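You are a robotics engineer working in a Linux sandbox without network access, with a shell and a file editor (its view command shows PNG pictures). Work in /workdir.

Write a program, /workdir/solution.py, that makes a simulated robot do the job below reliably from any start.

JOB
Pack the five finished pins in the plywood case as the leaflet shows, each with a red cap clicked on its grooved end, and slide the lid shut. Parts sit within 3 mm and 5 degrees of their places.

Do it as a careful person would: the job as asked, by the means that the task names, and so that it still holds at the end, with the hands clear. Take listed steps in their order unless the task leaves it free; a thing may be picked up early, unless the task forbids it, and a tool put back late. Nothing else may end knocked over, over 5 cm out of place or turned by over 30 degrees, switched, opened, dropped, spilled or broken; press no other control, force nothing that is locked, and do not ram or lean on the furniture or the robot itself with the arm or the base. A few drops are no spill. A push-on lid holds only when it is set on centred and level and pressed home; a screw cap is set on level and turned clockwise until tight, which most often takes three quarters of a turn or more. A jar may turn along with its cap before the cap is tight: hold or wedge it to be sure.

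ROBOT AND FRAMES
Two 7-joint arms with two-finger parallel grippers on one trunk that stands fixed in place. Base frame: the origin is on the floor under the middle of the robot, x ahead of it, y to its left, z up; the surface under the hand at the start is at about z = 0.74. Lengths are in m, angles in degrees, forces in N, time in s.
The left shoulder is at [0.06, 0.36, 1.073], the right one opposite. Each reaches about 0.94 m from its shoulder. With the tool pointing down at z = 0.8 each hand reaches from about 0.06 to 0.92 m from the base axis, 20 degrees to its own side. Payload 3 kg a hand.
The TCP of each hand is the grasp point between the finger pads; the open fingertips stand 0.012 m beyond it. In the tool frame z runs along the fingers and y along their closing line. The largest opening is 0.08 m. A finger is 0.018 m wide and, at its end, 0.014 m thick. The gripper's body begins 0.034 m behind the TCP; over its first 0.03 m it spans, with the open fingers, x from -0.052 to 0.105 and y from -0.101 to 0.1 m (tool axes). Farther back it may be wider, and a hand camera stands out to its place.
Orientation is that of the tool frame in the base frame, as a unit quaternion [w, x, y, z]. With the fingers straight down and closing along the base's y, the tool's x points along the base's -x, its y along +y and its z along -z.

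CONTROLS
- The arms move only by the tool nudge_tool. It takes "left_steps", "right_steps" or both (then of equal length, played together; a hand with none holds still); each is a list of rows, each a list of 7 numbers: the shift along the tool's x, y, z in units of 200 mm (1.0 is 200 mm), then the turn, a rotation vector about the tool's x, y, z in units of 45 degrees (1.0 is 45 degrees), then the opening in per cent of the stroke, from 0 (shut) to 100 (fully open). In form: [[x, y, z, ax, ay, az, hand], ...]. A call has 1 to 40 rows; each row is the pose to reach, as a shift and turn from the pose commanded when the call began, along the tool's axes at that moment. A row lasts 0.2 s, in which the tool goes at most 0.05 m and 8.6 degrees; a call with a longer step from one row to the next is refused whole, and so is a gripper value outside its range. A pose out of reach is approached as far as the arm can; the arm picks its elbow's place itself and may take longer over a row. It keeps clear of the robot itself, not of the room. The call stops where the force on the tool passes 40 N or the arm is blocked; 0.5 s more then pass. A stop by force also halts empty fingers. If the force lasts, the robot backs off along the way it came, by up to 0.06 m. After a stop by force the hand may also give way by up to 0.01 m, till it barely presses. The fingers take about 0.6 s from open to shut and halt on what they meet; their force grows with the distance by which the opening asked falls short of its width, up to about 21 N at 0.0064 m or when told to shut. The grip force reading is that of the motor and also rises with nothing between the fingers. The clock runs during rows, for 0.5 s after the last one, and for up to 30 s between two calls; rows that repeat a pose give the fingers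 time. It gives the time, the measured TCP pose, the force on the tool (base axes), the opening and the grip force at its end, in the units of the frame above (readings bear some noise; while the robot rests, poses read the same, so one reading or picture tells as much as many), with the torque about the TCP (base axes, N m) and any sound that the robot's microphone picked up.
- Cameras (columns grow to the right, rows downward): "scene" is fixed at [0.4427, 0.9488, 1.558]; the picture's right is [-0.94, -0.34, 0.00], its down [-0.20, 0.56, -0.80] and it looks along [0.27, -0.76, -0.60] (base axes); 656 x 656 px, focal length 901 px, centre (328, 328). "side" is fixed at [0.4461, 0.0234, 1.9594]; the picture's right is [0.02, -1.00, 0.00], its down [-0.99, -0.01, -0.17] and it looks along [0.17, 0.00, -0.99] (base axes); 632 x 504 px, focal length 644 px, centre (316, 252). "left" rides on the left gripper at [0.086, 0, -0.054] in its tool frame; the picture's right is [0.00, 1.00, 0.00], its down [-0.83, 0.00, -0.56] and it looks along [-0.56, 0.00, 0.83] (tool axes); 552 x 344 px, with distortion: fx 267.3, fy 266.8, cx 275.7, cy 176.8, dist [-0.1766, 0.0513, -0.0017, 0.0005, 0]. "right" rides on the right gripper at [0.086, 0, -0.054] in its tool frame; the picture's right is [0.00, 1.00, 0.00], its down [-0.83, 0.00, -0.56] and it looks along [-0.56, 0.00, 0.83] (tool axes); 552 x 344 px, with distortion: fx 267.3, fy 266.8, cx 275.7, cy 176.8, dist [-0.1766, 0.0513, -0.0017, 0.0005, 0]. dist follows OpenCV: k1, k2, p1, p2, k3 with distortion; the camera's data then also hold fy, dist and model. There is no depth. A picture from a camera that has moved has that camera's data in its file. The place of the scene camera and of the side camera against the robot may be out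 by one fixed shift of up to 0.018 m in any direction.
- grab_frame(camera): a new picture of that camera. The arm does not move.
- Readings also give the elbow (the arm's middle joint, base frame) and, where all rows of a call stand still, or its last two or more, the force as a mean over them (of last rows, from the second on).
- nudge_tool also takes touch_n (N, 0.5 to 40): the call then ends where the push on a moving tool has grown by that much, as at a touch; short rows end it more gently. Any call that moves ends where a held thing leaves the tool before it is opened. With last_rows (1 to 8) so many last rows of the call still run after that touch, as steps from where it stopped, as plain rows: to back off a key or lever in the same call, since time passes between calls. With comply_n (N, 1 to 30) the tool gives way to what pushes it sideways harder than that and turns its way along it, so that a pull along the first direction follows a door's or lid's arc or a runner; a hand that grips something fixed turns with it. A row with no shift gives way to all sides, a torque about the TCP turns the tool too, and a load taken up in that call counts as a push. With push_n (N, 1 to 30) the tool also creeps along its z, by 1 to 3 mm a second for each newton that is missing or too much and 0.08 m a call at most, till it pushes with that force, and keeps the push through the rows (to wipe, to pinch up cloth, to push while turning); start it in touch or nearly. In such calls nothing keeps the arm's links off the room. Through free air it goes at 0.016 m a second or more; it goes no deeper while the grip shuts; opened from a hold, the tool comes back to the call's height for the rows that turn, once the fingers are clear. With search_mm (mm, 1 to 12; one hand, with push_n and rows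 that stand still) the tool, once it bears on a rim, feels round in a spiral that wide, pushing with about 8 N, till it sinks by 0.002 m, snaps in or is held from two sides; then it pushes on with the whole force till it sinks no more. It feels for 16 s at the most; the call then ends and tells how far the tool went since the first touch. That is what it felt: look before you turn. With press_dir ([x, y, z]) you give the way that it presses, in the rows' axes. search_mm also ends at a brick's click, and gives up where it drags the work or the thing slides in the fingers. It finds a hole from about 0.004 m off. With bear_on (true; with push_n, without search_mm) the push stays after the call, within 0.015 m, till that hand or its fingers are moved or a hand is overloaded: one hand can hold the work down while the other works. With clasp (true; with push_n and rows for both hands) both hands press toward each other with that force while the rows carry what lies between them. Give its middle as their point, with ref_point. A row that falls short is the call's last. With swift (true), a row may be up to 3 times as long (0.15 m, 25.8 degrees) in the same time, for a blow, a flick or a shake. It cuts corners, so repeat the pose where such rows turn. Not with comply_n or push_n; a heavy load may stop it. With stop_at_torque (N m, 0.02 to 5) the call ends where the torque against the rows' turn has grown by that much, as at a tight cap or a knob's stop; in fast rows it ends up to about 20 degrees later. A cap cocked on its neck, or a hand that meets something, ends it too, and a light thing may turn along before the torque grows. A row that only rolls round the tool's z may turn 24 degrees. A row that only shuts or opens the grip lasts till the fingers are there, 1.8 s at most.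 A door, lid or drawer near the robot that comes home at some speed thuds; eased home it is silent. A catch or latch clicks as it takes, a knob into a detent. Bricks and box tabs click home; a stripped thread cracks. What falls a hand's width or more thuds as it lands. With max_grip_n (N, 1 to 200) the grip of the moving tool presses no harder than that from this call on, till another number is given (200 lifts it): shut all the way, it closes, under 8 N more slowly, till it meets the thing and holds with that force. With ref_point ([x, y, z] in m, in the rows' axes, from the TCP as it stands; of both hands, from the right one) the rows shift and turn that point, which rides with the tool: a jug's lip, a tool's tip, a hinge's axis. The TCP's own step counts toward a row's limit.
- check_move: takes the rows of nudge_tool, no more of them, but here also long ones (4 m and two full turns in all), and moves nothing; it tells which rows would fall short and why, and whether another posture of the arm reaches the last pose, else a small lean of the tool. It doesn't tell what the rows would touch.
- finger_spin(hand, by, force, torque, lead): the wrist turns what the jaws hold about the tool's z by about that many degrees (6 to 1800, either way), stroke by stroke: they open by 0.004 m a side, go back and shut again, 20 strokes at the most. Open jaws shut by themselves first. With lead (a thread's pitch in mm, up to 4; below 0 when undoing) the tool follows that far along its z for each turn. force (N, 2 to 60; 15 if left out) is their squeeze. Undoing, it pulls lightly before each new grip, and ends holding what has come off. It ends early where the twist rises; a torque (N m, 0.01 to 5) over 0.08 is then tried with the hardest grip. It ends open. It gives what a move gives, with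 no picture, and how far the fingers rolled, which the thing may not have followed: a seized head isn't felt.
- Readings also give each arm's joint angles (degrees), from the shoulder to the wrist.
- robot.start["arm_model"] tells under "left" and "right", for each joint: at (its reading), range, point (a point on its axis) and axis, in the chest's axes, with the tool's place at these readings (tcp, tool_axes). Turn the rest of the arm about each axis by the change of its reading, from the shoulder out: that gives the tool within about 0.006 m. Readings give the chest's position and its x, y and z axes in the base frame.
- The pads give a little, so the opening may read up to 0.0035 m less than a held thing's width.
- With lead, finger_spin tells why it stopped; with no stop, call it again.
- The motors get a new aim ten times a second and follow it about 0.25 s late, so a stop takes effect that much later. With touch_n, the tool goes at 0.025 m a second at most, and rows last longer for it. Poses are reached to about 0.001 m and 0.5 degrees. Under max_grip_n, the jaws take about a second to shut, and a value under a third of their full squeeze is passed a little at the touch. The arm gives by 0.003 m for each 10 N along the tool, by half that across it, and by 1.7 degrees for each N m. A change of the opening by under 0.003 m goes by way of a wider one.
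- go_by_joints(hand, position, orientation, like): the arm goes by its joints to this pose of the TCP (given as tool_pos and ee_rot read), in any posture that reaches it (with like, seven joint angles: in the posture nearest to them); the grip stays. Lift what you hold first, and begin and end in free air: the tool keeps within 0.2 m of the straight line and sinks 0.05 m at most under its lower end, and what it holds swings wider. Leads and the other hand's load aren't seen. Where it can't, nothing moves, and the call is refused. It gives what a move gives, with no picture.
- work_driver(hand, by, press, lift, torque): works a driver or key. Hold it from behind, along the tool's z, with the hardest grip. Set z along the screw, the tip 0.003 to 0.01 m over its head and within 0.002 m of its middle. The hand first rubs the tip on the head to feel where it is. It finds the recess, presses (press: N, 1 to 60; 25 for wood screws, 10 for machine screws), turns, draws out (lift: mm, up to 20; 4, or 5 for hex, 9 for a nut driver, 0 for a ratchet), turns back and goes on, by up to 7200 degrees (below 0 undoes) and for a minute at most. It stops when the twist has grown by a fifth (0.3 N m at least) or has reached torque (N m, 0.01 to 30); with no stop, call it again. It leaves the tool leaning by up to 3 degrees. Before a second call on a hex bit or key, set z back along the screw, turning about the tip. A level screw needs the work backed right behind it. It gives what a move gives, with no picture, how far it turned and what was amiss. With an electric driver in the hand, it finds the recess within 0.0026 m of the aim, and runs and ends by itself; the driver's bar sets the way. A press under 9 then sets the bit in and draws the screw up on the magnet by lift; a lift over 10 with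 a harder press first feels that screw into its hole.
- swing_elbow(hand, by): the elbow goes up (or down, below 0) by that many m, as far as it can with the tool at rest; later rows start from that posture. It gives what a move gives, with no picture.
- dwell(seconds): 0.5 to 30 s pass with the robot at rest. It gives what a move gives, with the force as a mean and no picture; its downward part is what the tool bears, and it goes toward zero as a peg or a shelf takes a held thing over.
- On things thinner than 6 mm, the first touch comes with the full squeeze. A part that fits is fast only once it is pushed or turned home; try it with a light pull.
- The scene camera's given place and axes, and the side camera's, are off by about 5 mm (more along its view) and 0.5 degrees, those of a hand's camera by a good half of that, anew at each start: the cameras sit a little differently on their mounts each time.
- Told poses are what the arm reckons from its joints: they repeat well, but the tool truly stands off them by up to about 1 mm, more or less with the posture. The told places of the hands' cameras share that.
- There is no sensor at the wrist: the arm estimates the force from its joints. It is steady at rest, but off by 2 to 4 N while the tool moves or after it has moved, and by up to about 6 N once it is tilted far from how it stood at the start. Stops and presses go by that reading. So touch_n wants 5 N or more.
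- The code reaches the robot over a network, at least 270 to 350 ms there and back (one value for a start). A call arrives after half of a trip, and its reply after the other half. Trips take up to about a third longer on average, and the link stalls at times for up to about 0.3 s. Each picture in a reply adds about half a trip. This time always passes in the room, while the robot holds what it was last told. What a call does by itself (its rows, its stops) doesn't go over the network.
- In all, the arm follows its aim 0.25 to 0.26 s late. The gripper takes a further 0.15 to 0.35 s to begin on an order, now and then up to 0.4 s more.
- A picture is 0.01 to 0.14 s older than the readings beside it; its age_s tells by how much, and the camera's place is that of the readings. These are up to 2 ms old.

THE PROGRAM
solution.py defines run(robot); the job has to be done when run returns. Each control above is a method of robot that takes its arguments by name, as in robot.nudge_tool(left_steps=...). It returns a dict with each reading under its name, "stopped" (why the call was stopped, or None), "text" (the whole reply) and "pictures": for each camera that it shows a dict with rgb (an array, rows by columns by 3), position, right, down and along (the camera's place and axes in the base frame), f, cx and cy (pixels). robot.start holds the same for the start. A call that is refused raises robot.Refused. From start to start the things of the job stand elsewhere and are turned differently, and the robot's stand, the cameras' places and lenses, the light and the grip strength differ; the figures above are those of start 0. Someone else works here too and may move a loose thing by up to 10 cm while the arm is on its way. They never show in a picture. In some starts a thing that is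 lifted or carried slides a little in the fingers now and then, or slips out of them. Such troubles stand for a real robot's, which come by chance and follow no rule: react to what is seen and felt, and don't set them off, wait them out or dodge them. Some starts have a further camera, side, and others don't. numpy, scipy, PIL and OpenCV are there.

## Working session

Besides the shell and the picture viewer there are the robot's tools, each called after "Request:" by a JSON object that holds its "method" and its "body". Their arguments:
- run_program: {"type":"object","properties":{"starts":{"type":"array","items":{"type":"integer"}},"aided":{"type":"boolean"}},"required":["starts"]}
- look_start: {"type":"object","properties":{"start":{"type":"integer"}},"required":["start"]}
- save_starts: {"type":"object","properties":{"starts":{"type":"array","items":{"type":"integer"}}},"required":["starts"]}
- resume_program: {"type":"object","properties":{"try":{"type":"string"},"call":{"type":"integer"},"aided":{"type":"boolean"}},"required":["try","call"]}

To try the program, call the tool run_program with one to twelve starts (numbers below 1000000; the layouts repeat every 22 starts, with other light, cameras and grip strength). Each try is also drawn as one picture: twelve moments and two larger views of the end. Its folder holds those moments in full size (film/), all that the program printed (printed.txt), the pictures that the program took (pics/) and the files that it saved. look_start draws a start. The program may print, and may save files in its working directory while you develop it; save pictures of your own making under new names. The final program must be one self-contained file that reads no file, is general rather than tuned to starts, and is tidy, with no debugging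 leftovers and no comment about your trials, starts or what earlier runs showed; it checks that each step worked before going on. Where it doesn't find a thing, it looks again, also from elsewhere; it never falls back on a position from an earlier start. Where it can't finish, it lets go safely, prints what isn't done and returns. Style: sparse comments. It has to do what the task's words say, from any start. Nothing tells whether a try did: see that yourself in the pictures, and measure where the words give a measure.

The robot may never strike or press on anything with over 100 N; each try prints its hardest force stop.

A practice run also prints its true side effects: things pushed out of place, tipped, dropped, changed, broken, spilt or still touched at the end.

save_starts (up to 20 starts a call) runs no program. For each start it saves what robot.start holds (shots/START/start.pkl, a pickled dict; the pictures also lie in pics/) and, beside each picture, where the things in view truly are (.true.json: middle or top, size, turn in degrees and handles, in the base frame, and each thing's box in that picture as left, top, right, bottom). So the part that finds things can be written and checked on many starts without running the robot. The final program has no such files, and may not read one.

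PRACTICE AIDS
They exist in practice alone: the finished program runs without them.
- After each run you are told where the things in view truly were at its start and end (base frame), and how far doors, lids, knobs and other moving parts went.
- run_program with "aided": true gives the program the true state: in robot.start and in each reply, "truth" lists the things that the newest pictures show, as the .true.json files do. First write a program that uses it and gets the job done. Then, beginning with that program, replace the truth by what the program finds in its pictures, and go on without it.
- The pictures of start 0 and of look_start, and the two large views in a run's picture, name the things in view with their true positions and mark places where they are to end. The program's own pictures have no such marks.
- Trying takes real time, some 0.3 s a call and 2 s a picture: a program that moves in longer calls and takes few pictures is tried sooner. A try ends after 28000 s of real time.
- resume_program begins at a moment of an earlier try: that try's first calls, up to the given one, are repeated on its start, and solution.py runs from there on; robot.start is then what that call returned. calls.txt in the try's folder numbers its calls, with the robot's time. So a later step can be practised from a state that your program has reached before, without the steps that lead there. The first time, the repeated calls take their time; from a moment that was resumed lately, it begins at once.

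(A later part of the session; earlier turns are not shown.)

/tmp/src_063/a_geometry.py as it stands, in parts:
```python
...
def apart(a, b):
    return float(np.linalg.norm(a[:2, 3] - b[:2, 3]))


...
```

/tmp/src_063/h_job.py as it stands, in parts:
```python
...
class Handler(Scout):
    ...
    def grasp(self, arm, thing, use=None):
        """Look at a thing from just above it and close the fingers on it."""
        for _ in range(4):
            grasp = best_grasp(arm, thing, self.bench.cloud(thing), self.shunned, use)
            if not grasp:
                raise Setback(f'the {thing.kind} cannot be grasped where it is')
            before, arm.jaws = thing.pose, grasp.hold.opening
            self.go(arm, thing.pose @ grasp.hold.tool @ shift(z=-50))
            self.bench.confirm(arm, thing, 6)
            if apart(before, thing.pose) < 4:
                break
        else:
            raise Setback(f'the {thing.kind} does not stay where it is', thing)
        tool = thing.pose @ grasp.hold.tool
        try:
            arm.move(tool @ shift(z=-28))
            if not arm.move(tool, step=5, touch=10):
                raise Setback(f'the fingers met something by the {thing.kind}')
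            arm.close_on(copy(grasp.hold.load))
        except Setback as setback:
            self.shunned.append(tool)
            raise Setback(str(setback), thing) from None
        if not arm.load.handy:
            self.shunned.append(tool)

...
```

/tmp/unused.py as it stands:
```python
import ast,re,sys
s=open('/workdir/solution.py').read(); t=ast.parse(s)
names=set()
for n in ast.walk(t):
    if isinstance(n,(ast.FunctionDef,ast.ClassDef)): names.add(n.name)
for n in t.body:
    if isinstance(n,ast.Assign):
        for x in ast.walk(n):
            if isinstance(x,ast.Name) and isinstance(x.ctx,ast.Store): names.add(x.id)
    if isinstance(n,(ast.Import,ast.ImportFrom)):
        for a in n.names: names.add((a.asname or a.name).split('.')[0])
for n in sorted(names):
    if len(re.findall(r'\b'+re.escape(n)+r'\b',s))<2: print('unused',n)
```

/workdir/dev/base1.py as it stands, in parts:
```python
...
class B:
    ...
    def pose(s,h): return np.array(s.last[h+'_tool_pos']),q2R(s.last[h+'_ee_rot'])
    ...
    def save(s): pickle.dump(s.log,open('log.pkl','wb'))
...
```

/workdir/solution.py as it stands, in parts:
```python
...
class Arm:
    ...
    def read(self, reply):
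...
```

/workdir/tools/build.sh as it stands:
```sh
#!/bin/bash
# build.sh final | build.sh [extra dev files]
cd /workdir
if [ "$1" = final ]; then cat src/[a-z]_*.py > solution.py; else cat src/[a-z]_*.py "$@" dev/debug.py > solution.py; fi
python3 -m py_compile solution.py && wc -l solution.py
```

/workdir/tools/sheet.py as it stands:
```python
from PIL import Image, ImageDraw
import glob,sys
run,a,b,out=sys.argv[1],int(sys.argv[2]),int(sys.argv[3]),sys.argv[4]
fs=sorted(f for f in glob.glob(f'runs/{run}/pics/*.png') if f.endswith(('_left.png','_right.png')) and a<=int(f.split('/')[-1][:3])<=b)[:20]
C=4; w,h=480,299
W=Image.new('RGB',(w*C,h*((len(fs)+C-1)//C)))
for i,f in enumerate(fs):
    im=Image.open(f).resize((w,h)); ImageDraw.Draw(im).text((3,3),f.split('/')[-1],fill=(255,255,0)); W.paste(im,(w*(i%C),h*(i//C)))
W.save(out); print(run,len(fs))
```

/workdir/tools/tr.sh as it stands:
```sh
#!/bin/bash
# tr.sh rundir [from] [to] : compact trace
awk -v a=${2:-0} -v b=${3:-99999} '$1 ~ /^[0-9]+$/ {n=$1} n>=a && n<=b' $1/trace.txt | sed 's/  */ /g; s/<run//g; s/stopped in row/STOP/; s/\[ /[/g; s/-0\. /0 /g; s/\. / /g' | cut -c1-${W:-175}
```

```bash
cd /workdir; tools/build.sh final; W=175 tools/tr.sh runs/066_start334 231 290 | grep -v "look_round\|travel<go<look_from" | head -90; ./py tools/sheet.py 066_start334 0 999 view/a.png
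```

```text
2068 solution.py
234 522.9 l travel<go<grasp [587.4 205.6 67.5] yaw -15.1 [-0.1 0.1] w 38.0 F [1 -0.9 -0.3] q 12 26 4 127 -3 27 3 
235 LOOK l confirm<grasp<take drift [0 0.4 -0.2]
 fit confirm<grasp<take cap [587.5 206.1 0 0 0 0 ] d [-0.2 0.5 0 0 0 0 ] 0.98 
236 525.9 l grasp<take<tackle [587.3 204.9 44.1] yaw -15.0 [-46.3 0.3] w 38.0 F [0.5 -2.3 -2.7] q -37 44 44 125 40 28 -54 STOP 8 (left hand): the force on the tool passed its 
##### Setback: the left arm did not get there (STOP 8 (left hand): the force on the tool passed its limit at 40 N (the readings are from after the stop); the commanded pose is
237 527.0 l set_jaws<let_go<draw_back [587.3 205.2 44.2] yaw -15.1 [-46.4 0.2] w 38.0 F [0.2 -2.2 -2.5] q -37 44 44 125 40 28 -54 
238 528.6 l let_go<draw_back [587.4 227.7 64.7] yaw -15.1 [-46.4 0.2] w 38.0 F [0.7 -2.2 -1.4] q -40 40 44 126 40 31 -53 
239 530.8 l rise<draw_back [587.6 227.4 224.9] yaw -15.1 [-46.4 0.2] w 38.0 F [0.5 -1.8 -2 ] q -50 16 54 128 46 50 -45 
 SNAP 239 hunt cap
242 535.9 l rise<park<go [531 206.8 289.6] yaw 0.0 [-0.1 0.2] w 79.5 F [1.3 -0.3 0.6] q -47 -14 63 132 15 56 7 
243 538.0 l swing<park<go [514.7 342.7 299.8] yaw -0.2 [-0.3 -1.6] w 79.5 F [0.4 -1.9 0.2] q -23 -16 25 140 9 53 -5 
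244 540.0 l swing<park<go [499.4 479.6 310.1] yaw -0.2 [0.2 -0.1] w 79.5 F [0.8 -1 -0.1] q -7 -14 -8 138 -2 56 -14 
 STRAY cap [587.5 206.1 770 ] found 1s
 fit hunt<account cap [586.4 205.9 0 0 0 0 ] d [0 0 0 0 0 -0.] 0.91 
 fit claim<hunt<account cap [723.9 181.4 150 0 0 -19.9] d [0 0 0 0 0 -0.] 0.00 
 STRAY cap [586.4 205.9 770 ] found 1s
 fit hunt<account cap [586.2 204.8 20.8 -178.5 0.1 -2.2] d [0 0 0 0 0 0.] 0.96 
 fit offset<sits<review capped pin [602.3 -30.9 25.8 -124.3 -6.6 -124 ] d [-0.9 -2.3 0 0.1 -0.1 0 ] 0.80 
 SNAP 254 capped pin 5
 SNAP 254 tackle cap
255 573.6 l travel<go<grasp [569.5 203 66.8] yaw 0.0 [1.6 -16.6] w 38.0 F [2.2 -0.3 0.3] q 27 25 -12 138 -24 3 41 
256 LOOK l confirm<grasp<take drift [-0.5 0.2 -0.3]
 fit confirm<grasp<take cap [583.1 204.4 20.8 -178.5 0.1 -2.2] d [-3.1 0.4 -0.1 0 0 0 ] 0.99 
257 575.7 l grasp<take<tackle [572.7 203.6 46 ] yaw -0.1 [1.5 -16.4] w 38.0 F [1 -1.3 0.7] q 28 28 -13 136 -24 0 41 
258 577.8 l grasp<take<tackle [581.3 204.4 19.4] yaw -0.6 [1.4 -16.6] w 38.0 F [1.8 -2.2 0.6] q 27 34 -13 133 -24 -2 41 
259 579.2 l set_jaws<close_on<grasp [581.2 204.5 19.6] yaw -0.6 [1.4 -16.6] w 16.2 F [1.9 -1.8 0.4] q 27 34 -13 133 -24 -2 41 
260 581.1 l lift<take<tackle [582 204.8 59.5] yaw -0.6 [1.4 -16.6] w 16.2 F [1.5 -1 -1.1] q 25 27 -10 136 -24 3 39 
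261 588.4 l travel<go<put_down [568.9 206.4 35.5] yaw -149.6 [26.9 -46.4] w 16.2 F [2.6 -1.2 2.1] q 25 31 0 131 -111 45 -21 
262 590.6 l put_down<fetch<cap_pin [569.4 206.9 18.9] yaw -150.3 [27 -47.] w 16.2 F [2.2 -0.8 1.6] q 25 34 0 130 -112 46 -20 STOP 6 (left hand): the force on the tool changed 
263 592.1 l set_jaws<let_go<put_down [569.5 207 18.8] yaw -150.3 [27 -47.] w 26.1 F [2.1 -0.7 1.8] q 25 34 0 130 -112 46 -20 
264 594.0 l let_go<put_down<fetch [541.2 190.6 41.7] yaw -150.3 [27 -47.] w 26.1 F [2.1 -0.8 0.6] q 27 28 2 134 -108 48 -21 
 SNAP 264 hunt cap
 STRAY cap [575 210 770.] found 1s
 fit hunt<account<fetch cap [561.3 205.2 8.3 -108.3 -30 -111 ] d [0 0 0 0 0 0.] 0.97 
 fit claim<hunt<account cap [723.9 181.1 150 0 0 -20 ] d [0 0 0 0 0 -0.] 0.00 
 STRAY cap [569 209.8 770 ] found 1s
 fit hunt<account<fetch cap [561.4 205.5 8.7 -108.2 -28.4 -112.8] d [0 0 0 0 0 0.] 0.98 
 SNAP 276 tackle cap
277 631.6 l travel<go<grasp [579.8 216.5 64.4] yaw -150.6 [-6.2 10.8] w 37.7 F [1.2 -1.3 0.7] q 12 28 2 122 12 40 -147 
278 LOOK l confirm<grasp<take drift [0.1 0.3 -0.8]
 fit confirm<grasp<take cap [561.4 205.4 8.7 -108.1 -28.5 -112.8] d [0 0.1 -0.1 0 0 0 ] 0.98 
279 633.7 l grasp<take<tackle [575.6 213.6 44 ] yaw -150.5 [-6.1 11 ] w 37.7 F [0.9 0 -0.2] q 12 31 3 122 12 38 -147 
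280 635.9 l grasp<take<tackle [571.1 211.1 17.4] yaw -150.5 [-6.1 11 ] w 37.7 F [1.6 -1.2 0.2] q 11 34 3 122 12 34 -147 
281 637.5 l set_jaws<close_on<grasp [570.9 211.1 16.9] yaw -150.5 [-6.1 11 ] w 15.9 F [1.4 -1.1 0 ] q 11 34 3 122 12 34 -147 
282 639.2 l lift<take<tackle [570.7 211.2 57.2] yaw -150.5 [-6.1 11 ] w 15.9 F [0.8 -0.8 -1.5] q 11 28 3 123 11 38 -146 
283 643.6 l travel<go<put_down [570.3 207.1 104.6] yaw -149.8 [27.2 -46.9] w 0.0 F [1.7 -1.3 1.9] q 24 20 0 135 -105 44 -30 thud, thud, thud, thud STOP 18 (left hand): the hel
##### Setback: the cap left the fingers.
284 645.0 l set_jaws<let_go<draw_back [569.6 206.8 105.6] yaw -149.8 [27.1 -46.9] w 9.9 F [1.4 -0.9 1.5] q 24 20 0 136 -105 43 -30 
285 646.7 l let_go<draw_back [548.4 194.7 123.6] yaw -149.8 [27.1 -46.9] w 9.9 F [2.1 -1.2 1.3] q 26 15 2 139 -102 45 -31 
286 648.5 l rise<draw_back [547.9 194.4 224.5] yaw -149.8 [27.1 -46.9] w 9.9 F [1.8 -1.9 1.3] q 25 0 2 142 -90 43 -48 
 SNAP 286 hunt cap
066_start334 20
```

View /workdir/view/a.png

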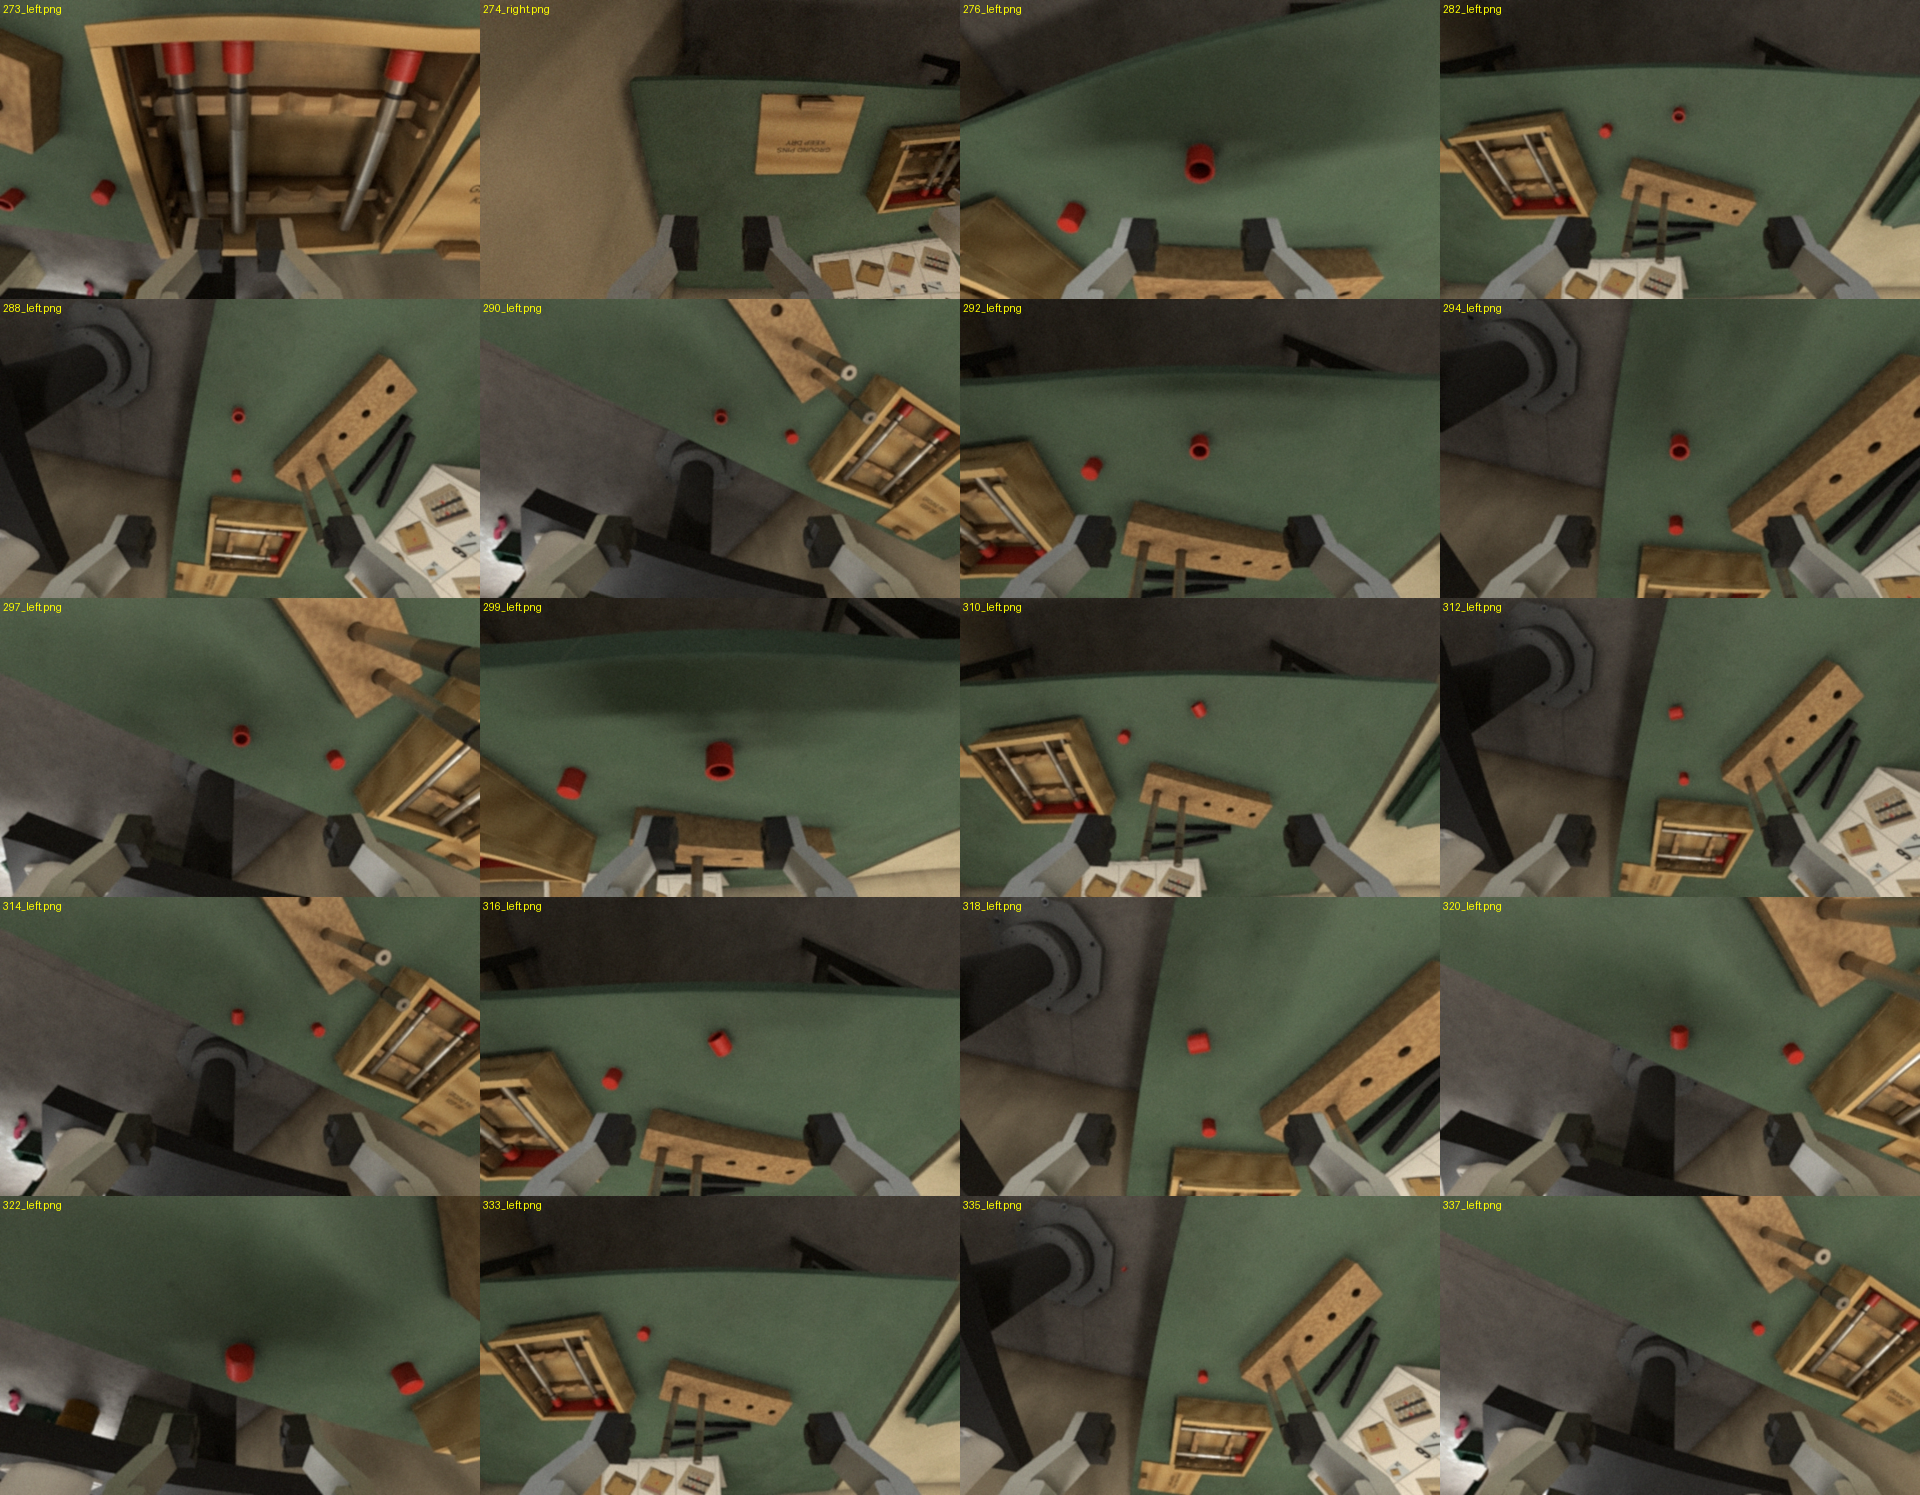

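```bash
cd /workdir; grep -n "^def apart" -A3 src/a_geometry.py; ./py - <<'EOF'
s=open('src/h_job.py').read()
a="""            if apart(before, thing.pose) < 4:
                break
"""
assert s.count(a)==1
s=s.replace(a,"""            if apart(before, thing.pose) < 4 and before[:3, 2] @ thing.pose[:3, 2] > 0:
                break
""")
open('src/h_job.py','w').write(s)
EOF
grep -n "\.confirm(" src/*.py | cut -c1-150; tools/build.sh final; awk 'length>140' solution.py | wc -l; python3 /tmp/unused.py; diff /tmp/final_064.py solution.py; cp solution.py /tmp/final_067.py
```

```text
94:def apart(a, b):
95-    return float(np.linalg.norm(a[:2, 3] - b[:2, 3]))
96-
97-
src/h_job.py:107:                    self.bench.confirm(arm, thing, 6, max(shots, key=lambda shot: shot.sees(thing.cloud()).mean()))
src/h_job.py:164:            self.bench.confirm(arm, thing, 6)
src/h_job.py:237:            bench.confirm(arm, bar, 6)
src/h_job.py:253:        bench.confirm(arm, bar, 8)
src/h_job.py:341:        self.bench.confirm(arm, case, 12)
src/h_job.py:368:            self.bench.confirm(arm, thing, 4, shot)
src/i_job.py:12:            bench.confirm(arm, bench.one('case'), 6, shot)
2068 solution.py
0
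743,746c743,748
<     facing = [apply(inv(top), shot.pose[:3, 3]) for shot in shots]
<     shot, eye = max(zip(shots, facing), key=lambda pair: unit(pair[1])[2] * pair[0].sees(top[None, :3, 3], others)[0])
<     rim, middle = (sample(shot.log, shot.project(apply(top, drum(radius, [0]))))[:, 0].mean() for radius in (7, 2.5))
<     return (rim - middle - 0.15) * max(0.0, unit(eye)[2]) * (np.linalg.norm(eye) < 265)
---
>     eyes = [apply(inv(top), shot.pose[:3, 3]) for shot in shots]
>     facing = [max(0.0, unit(eye)[2]) * (np.linalg.norm(eye) < 265) * shot.sees(top[None, :3, 3], others)[0]
>               for shot, eye in zip(shots, eyes)]
>     shot, depths = shots[np.argmax(facing)], (-1.6, -0.8, 0)
>     rim, middle = (sample(shot.log, shot.project(apply(top, drum(radius, depths))))[:, 0].reshape(-1, 3) for radius in (7, 2.5))
>     return ((np.median(rim, 0) - middle.mean(0)).max() - 0.2) * max(facing)
1096,1097c1098
<         fallen_cap = thing.kind == 'cap' and not thing.stands()
<         thing.pose = right_way_round([shot], best.pose, self.around(thing)) if fallen_cap else best.pose
---
>         thing.pose = right_way_round([shot], best.pose, self.around(thing)) if thing.kind == 'cap' else best.pose
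1632c1633
<             if apart(before, thing.pose) < 4:
---
>             if apart(before, thing.pose) < 4 and before[:3, 2] @ thing.pose[:3, 2] > 0:
```

Request:
{"method": "run_program", "body": {"starts": [334,340,341,342,343,344,345,346,347,348,349]}}

```text
start 334: the program ran to its end; ended at 977 s after 424 calls; force stops 0; side effects: none; picture: runs/067_start334/film.png
truly, at the start (base frame, m): plywood case middle [0.78, -0.031, 0.769], turned -86.0 degrees; beech comb middle [0.798, -0.233, 0.75], turned -91.0 degrees; black comb middle [0.839, 0.193, 0.748], turned -93.0 degrees; beech comb middle [0.898, -0.234, 0.75], turned -61.0 degrees; black comb middle [0.895, 0.17, 0.748], turned -73.0 degrees; finished steel pin middle [0.77, 0.309, 0.823], turned -110.0 degrees; finished steel pin middle [0.755, 0.266, 0.823], turned -110.0 degrees; finished steel pin middle [0.739, 0.224, 0.823], turned -110.0 degrees; finished steel pin middle [0.724, 0.182, 0.823], turned -110.0 degrees; finished steel pin middle [0.708, 0.14, 0.823], turned -110.0 degrees; sliding plywood lid middle [0.626, -0.323, 0.752], turned -89.0 degrees; red end cap middle [0.557, 0.293, 0.749], turned -71.0 degrees; red end cap middle [0.576, 0.201, 0.749], turned -93.0 degrees; red end cap middle [0.605, 0.282, 0.749], turned -57.0 degrees; red end cap middle [0.633, 0.223, 0.749], turned -91.0 degrees; red end cap middle [0.613, 0.095, 0.749], turned -56.0 degrees
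truly, at the end (base frame, m): plywood case middle [0.78, -0.03, 0.769], turned -86.0 degrees; beech comb middle [0.818, -0.028, 0.756], turned -86.0 degrees; black comb middle [0.817, -0.028, 0.775], turned 94.0 degrees; beech comb middle [0.742, -0.033, 0.756], turned 94.0 degrees; black comb middle [0.741, -0.033, 0.775], turned -86.0 degrees; finished steel pin middle [0.774, 0.033, 0.766], turned -86.0 degrees; finished steel pin middle [0.783, -0.094, 0.766], turned -86.0 degrees; finished steel pin middle [0.777, 0.001, 0.766], turned -86.0 degrees; finished steel pin middle [0.78, -0.063, 0.766], turned -86.0 degrees; finished steel pin middle [0.778, -0.031, 0.766], turned -86.0 degrees; sliding plywood lid middle [0.775, -0.031, 0.798], turned -86.0 degrees; red end cap middle [0.849, -0.057, 0.766], turned -86.0 degrees; red end cap middle [0.852, -0.089, 0.766], turned -86.0 degrees; red end cap middle [0.846, 0.007, 0.766], turned -86.0 degrees; red end cap middle [0.843, 0.038, 0.766], turned -86.0 degrees; red end cap middle [0.847, -0.025, 0.766], turned 94.0 degrees
Setback: the beech comb left the fingers.
Setback: the beech comb does not go down in its slot.

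start 340: the program ran to its end; ended at 687 s after 322 calls; force stops 0; side effects: none; picture: runs/067_start340/film.png
truly, at the start (base frame, m): plywood case middle [0.791, -0.032, 0.769], turned -90.0 degrees; beech comb middle [0.806, -0.263, 0.75], turned -86.0 degrees; black comb middle [0.823, 0.24, 0.748], turned -71.0 degrees; beech comb middle [0.889, -0.269, 0.75], turned -112.0 degrees; black comb middle [0.937, 0.241, 0.748], turned -88.0 degrees; finished steel pin middle [0.719, 0.305, 0.823], turned -89.0 degrees; finished steel pin middle [0.72, 0.26, 0.823], turned -89.0 degrees; finished steel pin middle [0.72, 0.215, 0.823], turned -89.0 degrees; finished steel pin middle [0.72, 0.17, 0.823], turned -89.0 degrees; finished steel pin middle [0.721, 0.125, 0.823], turned -89.0 degrees; sliding plywood lid middle [0.643, -0.253, 0.752], turned -95.0 degrees; red end cap middle [0.583, 0.238, 0.749], turned -91.0 degrees; red end cap middle [0.626, 0.288, 0.749], turned -60.0 degrees; red end cap middle [0.584, 0.274, 0.749], turned -124.0 degrees; red end cap middle [0.555, 0.155, 0.749], turned -97.0 degrees; red end cap middle [0.555, 0.113, 0.749], turned -80.0 degrees
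truly, at the end (base frame, m): plywood case middle [0.791, -0.031, 0.769], turned -91.0 degrees; beech comb middle [0.828, -0.031, 0.756], turned -91.0 degrees; black comb middle [0.828, -0.031, 0.775], turned -91.0 degrees; beech comb middle [0.752, -0.03, 0.756], turned -91.0 degrees; black comb middle [0.752, -0.03, 0.775], turned -91.0 degrees; finished steel pin middle [0.79, 0.034, 0.766], turned -91.0 degrees; finished steel pin middle [0.789, -0.094, 0.766], turned -91.0 degrees; finished steel pin middle [0.789, 0.002, 0.766], turned -91.0 degrees; finished steel pin middle [0.789, -0.062, 0.766], turned -91.0 degrees; finished steel pin middle [0.789, -0.03, 0.766], turned -91.0 degrees; sliding plywood lid middle [0.786, -0.03, 0.798], turned -91.0 degrees; red end cap middle [0.858, -0.031, 0.766], turned -91.0 degrees; red end cap middle [0.859, 0.033, 0.766], turned -91.0 degrees; red end cap middle [0.858, -0.063, 0.766], turned -91.0 degrees; red end cap middle [0.858, 0.001, 0.766], turned -91.0 degrees; red end cap middle [0.858, -0.095, 0.766], turned -91.0 degrees

start 341: the program ran to its end; ended at 719 s after 331 calls; force stops 0; side effects: none; picture: runs/067_start341/film.png
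truly, at the start (base frame, m): plywood case middle [0.789, -0.021, 0.769], turned -106.0 degrees; beech comb middle [0.797, -0.297, 0.75], turned -92.0 degrees; black comb middle [0.847, 0.243, 0.748], turned -87.0 degrees; beech comb middle [0.845, -0.273, 0.75], turned -91.0 degrees; black comb middle [0.919, 0.207, 0.748], turned -87.0 degrees; finished steel pin middle [0.727, 0.335, 0.823], turned -79.0 degrees; finished steel pin middle [0.735, 0.291, 0.823], turned -79.0 degrees; finished steel pin middle [0.744, 0.247, 0.823], turned -79.0 degrees; finished steel pin middle [0.753, 0.202, 0.823], turned -79.0 degrees; finished steel pin middle [0.761, 0.158, 0.823], turned -79.0 degrees; sliding plywood lid middle [0.655, -0.293, 0.752], turned -108.0 degrees; red end cap middle [0.619, 0.349, 0.749], turned -83.0 degrees; red end cap middle [0.591, 0.282, 0.749], turned -99.0 degrees; red end cap middle [0.568, 0.222, 0.749], turned -66.0 degrees; red end cap middle [0.638, 0.213, 0.749], turned -109.0 degrees; red end cap middle [0.597, 0.089, 0.749], turned -51.0 degrees
truly, at the end (base frame, m): plywood case middle [0.788, -0.02, 0.769], turned -105.0 degrees; beech comb middle [0.825, -0.03, 0.756], turned -105.0 degrees; black comb middle [0.825, -0.03, 0.775], turned -105.0 degrees; beech comb middle [0.751, -0.01, 0.756], turned -105.0 degrees; black comb middle [0.751, -0.01, 0.775], turned -105.0 degrees; finished steel pin middle [0.805, 0.042, 0.766], turned -105.0 degrees; finished steel pin middle [0.771, -0.081, 0.766], turned -105.0 degrees; finished steel pin middle [0.796, 0.011, 0.766], turned -105.0 degrees; finished steel pin middle [0.778, -0.05, 0.766], turned -105.0 degrees; finished steel pin middle [0.787, -0.02, 0.766], turned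 -105.0 degrees; sliding plywood lid middle [0.784, -0.018, 0.798], turned -105.0 degrees; red end cap middle [0.845, -0.069, 0.766], turned -105.0 degrees; red end cap middle [0.862, -0.007, 0.766], turned -105.0 degrees; red end cap middle [0.872, 0.024, 0.766], turned 75.0 degrees; red end cap middle [0.837, -0.1, 0.766], turned -105.0 degrees; red end cap middle [0.854, -0.038, 0.766], turned 75.0 degrees
Setback: the capped pin has shifted in the fingers.

start 342: the program ran to its end; ended at 702 s after 326 calls; force stops 0; side effects: none; picture: runs/067_start342/film.png
truly, at the start (base frame, m): plywood case middle [0.755, -0.026, 0.769], turned -97.0 degrees; beech comb middle [0.793, -0.25, 0.75], turned -91.0 degrees; black comb middle [0.833, 0.251, 0.748], turned -78.0 degrees; beech comb middle [0.889, -0.268, 0.75], turned -79.0 degrees; black comb middle [0.898, 0.194, 0.748], turned -83.0 degrees; finished steel pin middle [0.749, 0.314, 0.823], turned -95.0 degrees; finished steel pin middle [0.745, 0.269, 0.823], turned -95.0 degrees; finished steel pin middle [0.741, 0.224, 0.823], turned -95.0 degrees; finished steel pin middle [0.737, 0.179, 0.823], turned -95.0 degrees; finished steel pin middle [0.733, 0.134, 0.823], turned -95.0 degrees; sliding plywood lid middle [0.646, -0.302, 0.752], turned -103.0 degrees; red end cap middle [0.727, 0.384, 0.749], turned -78.0 degrees; red end cap middle [0.578, 0.316, 0.749], turned -115.0 degrees; red end cap middle [0.668, 0.278, 0.749], turned -66.0 degrees; red end cap middle [0.63, 0.194, 0.749], turned -76.0 degrees; red end cap middle [0.639, 0.127, 0.749], turned -122.0 degrees
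truly, at the end (base frame, m): plywood case middle [0.754, -0.026, 0.769], turned -97.0 degrees; beech comb middle [0.792, -0.032, 0.756], turned -97.0 degrees; black comb middle [0.792, -0.032, 0.775], turned -97.0 degrees; beech comb middle [0.717, -0.022, 0.756], turned -97.0 degrees; black comb middle [0.717, -0.022, 0.775], turned -97.0 degrees; finished steel pin middle [0.762, 0.037, 0.766], turned -97.0 degrees; finished steel pin middle [0.745, -0.09, 0.766], turned -97.0 degrees; finished steel pin middle [0.757, 0.005, 0.766], turned -97.0 degrees; finished steel pin middle [0.75, -0.058, 0.766], turned -97.0 degrees; finished steel pin middle [0.753, -0.027, 0.766], turned -97.0 degrees; sliding plywood lid middle [0.75, -0.026, 0.798], turned -97.0 degrees; red end cap middle [0.818, -0.067, 0.766], turned -97.0 degrees; red end cap middle [0.814, -0.099, 0.766], turned -97.0 degrees; red end cap middle [0.825, -0.004, 0.766], turned -97.0 degrees; red end cap middle [0.83, 0.028, 0.766], turned -97.0 degrees; red end cap middle [0.822, -0.035, 0.766], turned -97.0 degrees
Setback: the beech comb has shifted in the fingers.

start 343: the program ran to its end; ended at 720 s after 325 calls; force stops 0; side effects: none; picture: runs/067_start343/film.png
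truly, at the start (base frame, m): plywood case middle [0.787, -0.019, 0.769], turned -121.0 degrees; beech comb middle [0.882, -0.287, 0.75], turned -87.0 degrees; black comb middle [0.802, 0.249, 0.748], turned -77.0 degrees; beech comb middle [0.81, -0.294, 0.75], turned -78.0 degrees; black comb middle [0.861, 0.258, 0.748], turned -96.0 degrees; finished steel pin middle [0.717, 0.364, 0.823], turned -94.0 degrees; finished steel pin middle [0.714, 0.319, 0.823], turned -94.0 degrees; finished steel pin middle [0.711, 0.274, 0.823], turned -94.0 degrees; finished steel pin middle [0.709, 0.229, 0.823], turned -94.0 degrees; finished steel pin middle [0.706, 0.184, 0.823], turned -94.0 degrees; sliding plywood lid middle [0.683, -0.371, 0.752], turned -93.0 degrees; red end cap middle [0.589, 0.315, 0.749], turned -55.0 degrees; red end cap middle [0.569, 0.261, 0.749], turned -99.0 degrees; red end cap middle [0.568, 0.181, 0.749], turned -84.0 degrees; red end cap middle [0.622, 0.097, 0.749], turned -92.0 degrees; red end cap middle [0.635, 0.133, 0.749], turned -65.0 degrees
truly, at the end (base frame, m): plywood case middle [0.787, -0.02, 0.769], turned -121.0 degrees; beech comb middle [0.754, 0.0, 0.756], turned -121.0 degrees; black comb middle [0.819, -0.04, 0.775], turned -121.0 degrees; beech comb middle [0.819, -0.04, 0.756], turned 59.0 degrees; black comb middle [0.754, 0.0, 0.775], turned -121.0 degrees; finished steel pin middle [0.819, 0.035, 0.766], turned -121.0 degrees; finished steel pin middle [0.752, -0.074, 0.766], turned -121.0 degrees; finished steel pin middle [0.802, 0.008, 0.766], turned -121.0 degrees; finished steel pin middle [0.769, -0.047, 0.766], turned -121.0 degrees; finished steel pin middle [0.786, -0.02, 0.766], turned -121.0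 degrees; sliding plywood lid middle [0.783, -0.017, 0.798], turned -121.0 degrees; red end cap middle [0.861, -0.028, 0.766], turned -121.0 degrees; red end cap middle [0.811, -0.11, 0.766], turned -121.0 degrees; red end cap middle [0.878, -0.001, 0.766], turned -121.0 degrees; red end cap middle [0.828, -0.083, 0.766], turned 59.0 degrees; red end cap middle [0.845, -0.055, 0.766], turned -121.0 degrees
Setback: the beech comb is not where it was.

start 344: the program ran to its end; ended at 788 s after 368 calls; force stops 0; side effects: none; picture: runs/067_start344/film.png
truly, at the start (base frame, m): plywood case middle [0.781, -0.022, 0.769], turned -118.0 degrees; beech comb middle [0.782, -0.263, 0.75], turned -92.0 degrees; black comb middle [0.852, 0.252, 0.748], turned -89.0 degrees; beech comb middle [0.932, -0.261, 0.75], turned -77.0 degrees; black comb middle [0.907, 0.217, 0.748], turned -101.0 degrees; finished steel pin middle [0.7, 0.338, 0.823], turned -84.0 degrees; finished steel pin middle [0.705, 0.294, 0.823], turned -84.0 degrees; finished steel pin middle [0.71, 0.249, 0.823], turned -84.0 degrees; finished steel pin middle [0.715, 0.204, 0.823], turned -84.0 degrees; finished steel pin middle [0.72, 0.159, 0.823], turned -84.0 degrees; sliding plywood lid middle [0.657, -0.318, 0.752], turned -80.0 degrees; red end cap middle [0.678, 0.394, 0.749], turned -79.0 degrees; red end cap middle [0.563, 0.237, 0.749], turned -61.0 degrees; red end cap middle [0.55, 0.168, 0.749], turned -87.0 degrees; red end cap middle [0.627, 0.214, 0.749], turned -124.0 degrees; red end cap middle [0.626, 0.055, 0.749], turned -70.0 degrees
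truly, at the end (base frame, m): plywood case middle [0.781, -0.021, 0.769], turned -118.0 degrees; beech comb middle [0.815, -0.039, 0.756], turned -118.0 degrees; black comb middle [0.815, -0.039, 0.775], turned 62.0 degrees; beech comb middle [0.748, -0.003, 0.756], turned 62.0 degrees; black comb middle [0.747, -0.003, 0.775], turned -118.0 degrees; finished steel pin middle [0.81, 0.036, 0.766], turned -118.0 degrees; finished steel pin middle [0.75, -0.077, 0.766], turned -118.0 degrees; finished steel pin middle [0.795, 0.008, 0.766], turned -118.0 degrees; finished steel pin middle [0.766, -0.049, 0.766], turned -118.0 degrees; finished steel pin middle [0.78, -0.02, 0.766], turned -118.0 degrees; sliding plywood lid middle [0.777, -0.019, 0.798], turned -118.0 degrees; red end cap middle [0.841, -0.053, 0.766], turned 62.0 degrees; red end cap middle [0.811, -0.109, 0.766], turned -118.0 degrees; red end cap middle [0.871, 0.004, 0.766], turned -118.0 degrees; red end cap middle [0.827, -0.081, 0.766], turned -118.0 degrees; red end cap middle [0.856, -0.024, 0.766], turned -118.0 degrees

start 345: the program ran to its end; ended at 689 s after 320 calls; force stops 0; side effects: none; picture: runs/067_start345/film.png
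truly, at the start (base frame, m): plywood case middle [0.752, -0.009, 0.769], turned -93.0 degrees; beech comb middle [0.802, -0.239, 0.75], turned -89.0 degrees; black comb middle [0.81, 0.206, 0.748], turned -101.0 degrees; beech comb middle [0.87, -0.289, 0.75], turned -68.0 degrees; black comb middle [0.866, 0.27, 0.748], turned -94.0 degrees; finished steel pin middle [0.724, 0.316, 0.823], turned -96.0 degrees; finished steel pin middle [0.719, 0.271, 0.823], turned -96.0 degrees; finished steel pin middle [0.714, 0.227, 0.823], turned -96.0 degrees; finished steel pin middle [0.71, 0.182, 0.823], turned -96.0 degrees; finished steel pin middle [0.705, 0.137, 0.823], turned -96.0 degrees; sliding plywood lid middle [0.659, -0.261, 0.752], turned -84.0 degrees; red end cap middle [0.701, 0.411, 0.749], turned -63.0 degrees; red end cap middle [0.64, 0.286, 0.749], turned -69.0 degrees; red end cap middle [0.633, 0.118, 0.749], turned -88.0 degrees; red end cap middle [0.586, 0.218, 0.749], turned -115.0 degrees; red end cap middle [0.576, 0.084, 0.749], turned -53.0 degrees
truly, at the end (base frame, m): plywood case middle [0.751, -0.009, 0.769], turned -93.0 degrees; beech comb middle [0.789, -0.011, 0.756], turned -93.0 degrees; black comb middle [0.789, -0.011, 0.775], turned -93.0 degrees; beech comb middle [0.713, -0.007, 0.756], turned 87.0 degrees; black comb middle [0.713, -0.007, 0.775], turned -93.0 degrees; finished steel pin middle [0.753, 0.055, 0.766], turned -93.0 degrees; finished steel pin middle [0.746, -0.073, 0.766], turned -93.0 degrees; finished steel pin middle [0.751, 0.023, 0.766], turned -93.0 degrees; finished steel pin middle [0.748, -0.041, 0.766], turned -93.0 degrees; finished steel pin middle [0.75, -0.009, 0.766], turned -93.0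 degrees; sliding plywood lid middle [0.747, -0.009, 0.798], turned -93.0 degrees; red end cap middle [0.82, 0.019, 0.766], turned -93.0 degrees; red end cap middle [0.814, -0.077, 0.766], turned -93.0 degrees; red end cap middle [0.819, -0.013, 0.766], turned -94.0 degrees; red end cap middle [0.822, 0.051, 0.766], turned -93.0 degrees; red end cap middle [0.817, -0.045, 0.766], turned 87.0 degrees
Setback: the beech comb is not where it was.

start 346: the program ran to its end; ended at 703 s after 318 calls; force stops 0; side effects: none; picture: runs/067_start346/film.png
truly, at the start (base frame, m): plywood case middle [0.793, -0.028, 0.769], turned -112.0 degrees; beech comb middle [0.802, -0.269, 0.75], turned -89.0 degrees; black comb middle [0.915, 0.241, 0.748], turned -94.0 degrees; beech comb middle [0.893, -0.25, 0.75], turned -112.0 degrees; black comb middle [0.82, 0.246, 0.748], turned -64.0 degrees; finished steel pin middle [0.719, 0.351, 0.823], turned -97.0 degrees; finished steel pin middle [0.713, 0.307, 0.823], turned -97.0 degrees; finished steel pin middle [0.708, 0.262, 0.823], turned -97.0 degrees; finished steel pin middle [0.703, 0.217, 0.823], turned -97.0 degrees; finished steel pin middle [0.697, 0.173, 0.823], turned -97.0 degrees; sliding plywood lid middle [0.67, -0.324, 0.752], turned -83.0 degrees; red end cap middle [0.592, 0.269, 0.749], turned -105.0 degrees; red end cap middle [0.631, 0.316, 0.749], turned -66.0 degrees; red end cap middle [0.585, 0.23, 0.749], turned -85.0 degrees; red end cap middle [0.582, 0.153, 0.749], turned -71.0 degrees; red end cap middle [0.614, 0.195, 0.749], turned -97.0 degrees
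truly, at the end (base frame, m): plywood case middle [0.793, -0.029, 0.769], turned -112.0 degrees; beech comb middle [0.828, -0.043, 0.756], turned -112.0 degrees; black comb middle [0.757, -0.015, 0.775], turned -112.0 degrees; beech comb middle [0.757, -0.015, 0.756], turned -112.0 degrees; black comb middle [0.828, -0.043, 0.775], turned -112.0 degrees; finished steel pin middle [0.815, 0.031, 0.766], turned -112.0 degrees; finished steel pin middle [0.768, -0.088, 0.766], turned -112.0 degrees; finished steel pin middle [0.804, 0.001, 0.766], turned -112.0 degrees; finished steel pin middle [0.78, -0.059, 0.766], turned -112.0 degrees; finished steel pin middle [0.791, -0.028, 0.766], turned -112.0 degrees; sliding plywood lid middle [0.789, -0.027, 0.798], turned -112.0 degrees; red end cap middle [0.844, -0.084, 0.766], turned -112.0 degrees; red end cap middle [0.879, 0.005, 0.766], turned -112.0 degrees; red end cap middle [0.855, -0.054, 0.766], turned -112.0 degrees; red end cap middle [0.832, -0.114, 0.766], turned -112.0 degrees; red end cap middle [0.868, -0.025, 0.766], turned -112.0 degrees

start 347: the program ran to its end; ended at 865 s after 391 calls; force stops 0; side effects: none; picture: runs/067_start347/film.png
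truly, at the start (base frame, m): plywood case middle [0.809, -0.049, 0.769], turned -89.0 degrees; beech comb middle [0.673, -0.127, 0.75], turned -108.0 degrees; black comb middle [0.818, 0.266, 0.748], turned -83.0 degrees; beech comb middle [0.824, -0.255, 0.75], turned -119.0 degrees; black comb middle [0.87, 0.156, 0.748], turned -90.0 degrees; finished steel pin middle [0.745, 0.3, 0.823], turned -100.0 degrees; finished steel pin middle [0.737, 0.256, 0.823], turned -100.0 degrees; finished steel pin middle [0.729, 0.211, 0.823], turned -100.0 degrees; finished steel pin middle [0.72, 0.167, 0.823], turned -100.0 degrees; finished steel pin middle [0.712, 0.123, 0.823], turned -100.0 degrees; sliding plywood lid middle [0.642, -0.359, 0.752], turned -98.0 degrees; red end cap middle [0.644, 0.358, 0.749], turned -111.0 degrees; red end cap middle [0.598, 0.236, 0.749], turned -95.0 degrees; red end cap middle [0.616, 0.293, 0.749], turned -87.0 degrees; red end cap middle [0.599, 0.071, 0.749], turned -76.0 degrees; red end cap middle [0.555, 0.095, 0.749], turned -68.0 degrees
truly, at the end (base frame, m): plywood case middle [0.808, -0.048, 0.769], turned -89.0 degrees; beech comb middle [0.847, -0.047, 0.756], turned -89.0 degrees; black comb middle [0.846, -0.047, 0.775], turned 91.0 degrees; beech comb middle [0.77, -0.049, 0.756], turned -89.0 degrees; black comb middle [0.77, -0.049, 0.775], turned -89.0 degrees; finished steel pin middle [0.806, 0.016, 0.766], turned -89.0 degrees; finished steel pin middle [0.81, -0.112, 0.766], turned -89.0 degrees; finished steel pin middle [0.807, -0.016, 0.766], turned -89.0 degrees; finished steel pin middle [0.808, -0.08, 0.766], turned -89.0 degrees; finished steel pin middle [0.807, -0.048, 0.766], turned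 -89.0 degrees; sliding plywood lid middle [0.804, -0.048, 0.798], turned -89.0 degrees; red end cap middle [0.876, -0.014, 0.766], turned -89.0 degrees; red end cap middle [0.875, 0.018, 0.766], turned -89.0 degrees; red end cap middle [0.879, -0.11, 0.766], turned -89.0 degrees; red end cap middle [0.876, -0.046, 0.766], turned 92.0 degrees; red end cap middle [0.877, -0.078, 0.766], turned -89.0 degrees
Setback: the beech comb does not go down in its slot.
Setback: the beech comb does not go down in its slot.
Setback: the beech comb does not go down in its slot.
Setback: the beech comb does not go down in its slot.
Setback: the beech comb does not go down in its slot.

start 348: the program ran to its end; ended at 689 s after 320 calls; force stops 0; side effects: none; picture: runs/067_start348/film.png
truly, at the start (base frame, m): plywood case middle [0.777, -0.028, 0.769], turned -99.0 degrees; beech comb middle [0.784, -0.276, 0.75], turned -91.0 degrees; black comb middle [0.84, 0.227, 0.748], turned -86.0 degrees; beech comb middle [0.871, -0.292, 0.75], turned -59.0 degrees; black comb middle [0.927, 0.236, 0.748], turned -80.0 degrees; finished steel pin middle [0.748, 0.301, 0.823], turned -87.0 degrees; finished steel pin middle [0.751, 0.256, 0.823], turned -87.0 degrees; finished steel pin middle [0.753, 0.211, 0.823], turned -87.0 degrees; finished steel pin middle [0.756, 0.166, 0.823], turned -87.0 degrees; finished steel pin middle [0.758, 0.121, 0.823], turned -87.0 degrees; sliding plywood lid middle [0.643, -0.258, 0.752], turned -90.0 degrees; red end cap middle [0.68, 0.299, 0.749], turned -124.0 degrees; red end cap middle [0.565, 0.26, 0.749], turned -109.0 degrees; red end cap middle [0.567, 0.166, 0.749], turned -54.0 degrees; red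 end cap middle [0.634, 0.251, 0.749], turned -91.0 degrees; red end cap middle [0.555, 0.082, 0.749], turned -105.0 degrees
truly, at the end (base frame, m): plywood case middle [0.777, -0.029, 0.769], turned -99.0 degrees; beech comb middle [0.814, -0.036, 0.756], turned -99.0 degrees; black comb middle [0.814, -0.036, 0.775], turned -99.0 degrees; beech comb middle [0.74, -0.023, 0.756], turned 81.0 degrees; black comb middle [0.739, -0.023, 0.775], turned -99.0 degrees; finished steel pin middle [0.787, 0.034, 0.766], turned -99.0 degrees; finished steel pin middle [0.765, -0.092, 0.766], turned -99.0 degrees; finished steel pin middle [0.781, 0.002, 0.766], turned -99.0 degrees; finished steel pin middle [0.77, -0.061, 0.766], turned -99.0 degrees; finished steel pin middle [0.776, -0.029, 0.766], turned -99.0 degrees; sliding plywood lid middle [0.773, -0.028, 0.798], turned -99.0 degrees; red end cap middle [0.838, -0.072, 0.766], turned -99.0 degrees; red end cap middle [0.855, 0.023, 0.766], turned -99.0 degrees; red end cap middle [0.833, -0.104, 0.766], turned -99.0 degrees; red end cap middle [0.849, -0.009, 0.766], turned -99.0 degrees; red end cap middle [0.844, -0.041, 0.766], turned -99.0 degrees

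start 349: the program ran to its end; ended at 836 s after 376 calls; force stops 0; side effects: none; picture: runs/067_start349/film.png
truly, at the start (base frame, m): plywood case middle [0.763, -0.044, 0.769], turned -82.0 degrees; beech comb middle [0.79, -0.263, 0.75], turned -88.0 degrees; black comb middle [0.829, 0.262, 0.748], turned -104.0 degrees; beech comb middle [0.919, -0.218, 0.75], turned -87.0 degrees; black comb middle [0.9, 0.198, 0.748], turned -83.0 degrees; finished steel pin middle [0.741, 0.364, 0.823], turned -89.0 degrees; finished steel pin middle [0.742, 0.319, 0.823], turned -89.0 degrees; finished steel pin middle [0.743, 0.274, 0.823], turned -89.0 degrees; finished steel pin middle [0.744, 0.229, 0.823], turned -89.0 degrees; finished steel pin middle [0.746, 0.184, 0.823], turned -89.0 degrees; sliding plywood lid middle [0.632, -0.31, 0.752], turned -88.0 degrees; red end cap middle [0.758, 0.424, 0.749], turned -102.0 degrees; red end cap middle [0.58, 0.308, 0.749], turned -102.0 degrees; red end cap middle [0.587, 0.113, 0.749], turned -101.0 degrees; red end cap middle [0.617, 0.24, 0.749], turned -106.0 degrees; red end cap middle [0.604, 0.021, 0.749], turned -54.0 degrees
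truly, at the end (base frame, m): plywood case middle [0.763, -0.043, 0.769], turned -82.0 degrees; beech comb middle [0.801, -0.037, 0.756], turned -82.0 degrees; black comb middle [0.801, -0.037, 0.775], turned -82.0 degrees; beech comb middle [0.725, -0.048, 0.756], turned -82.0 degrees; black comb middle [0.725, -0.048, 0.775], turned -82.0 degrees; finished steel pin middle [0.753, 0.021, 0.766], turned -82.0 degrees; finished steel pin middle [0.771, -0.106, 0.766], turned -82.0 degrees; finished steel pin middle [0.757, -0.011, 0.766], turned -82.0 degrees; finished steel pin middle [0.767, -0.074, 0.766], turned -82.0 degrees; finished steel pin middle [0.762, -0.043, 0.766], turned -82.0 degrees; sliding plywood lid middle [0.759, -0.044, 0.798], turned -82.0 degrees; red end cap middle [0.83, -0.033, 0.766], turned 98.0 degrees; red end cap middle [0.821, 0.03, 0.766], turned -82.0 degrees; red end cap middle [0.835, -0.065, 0.766], turned -82.0 degrees; red end cap middle [0.839, -0.096, 0.766], turned -82.0 degrees; red end cap middle [0.825, -0.001, 0.766], turned -82.0 degrees
Setback: the cap left the fingers.
```

```bash
cd /workdir; cmp solution.py /tmp/final_067.py && cmp solution.py runs/067_start349/solution.py && echo "tested file in place"; grep -c -E "open\(|pickle|truth|RESUME|STOP_AT" solution.py; ./py - <<'EOF'
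from PIL import Image, ImageDraw
import glob
W=Image.new('RGB',(420*4,420*3))
for i,d in enumerate(sorted(glob.glob('runs/067_start*'))):
    im=Image.open(sorted(glob.glob(d+'/film/*.png'))[-1]).convert('RGB').resize((420,420)); ImageDraw.Draw(im).text((4,4),d[-3:],fill=(255,255,0)); W.paste(im,(420*(i%4),420*(i//4)))
W.save('view/a.png')
EOF
```

```text
tested file in place
0
```

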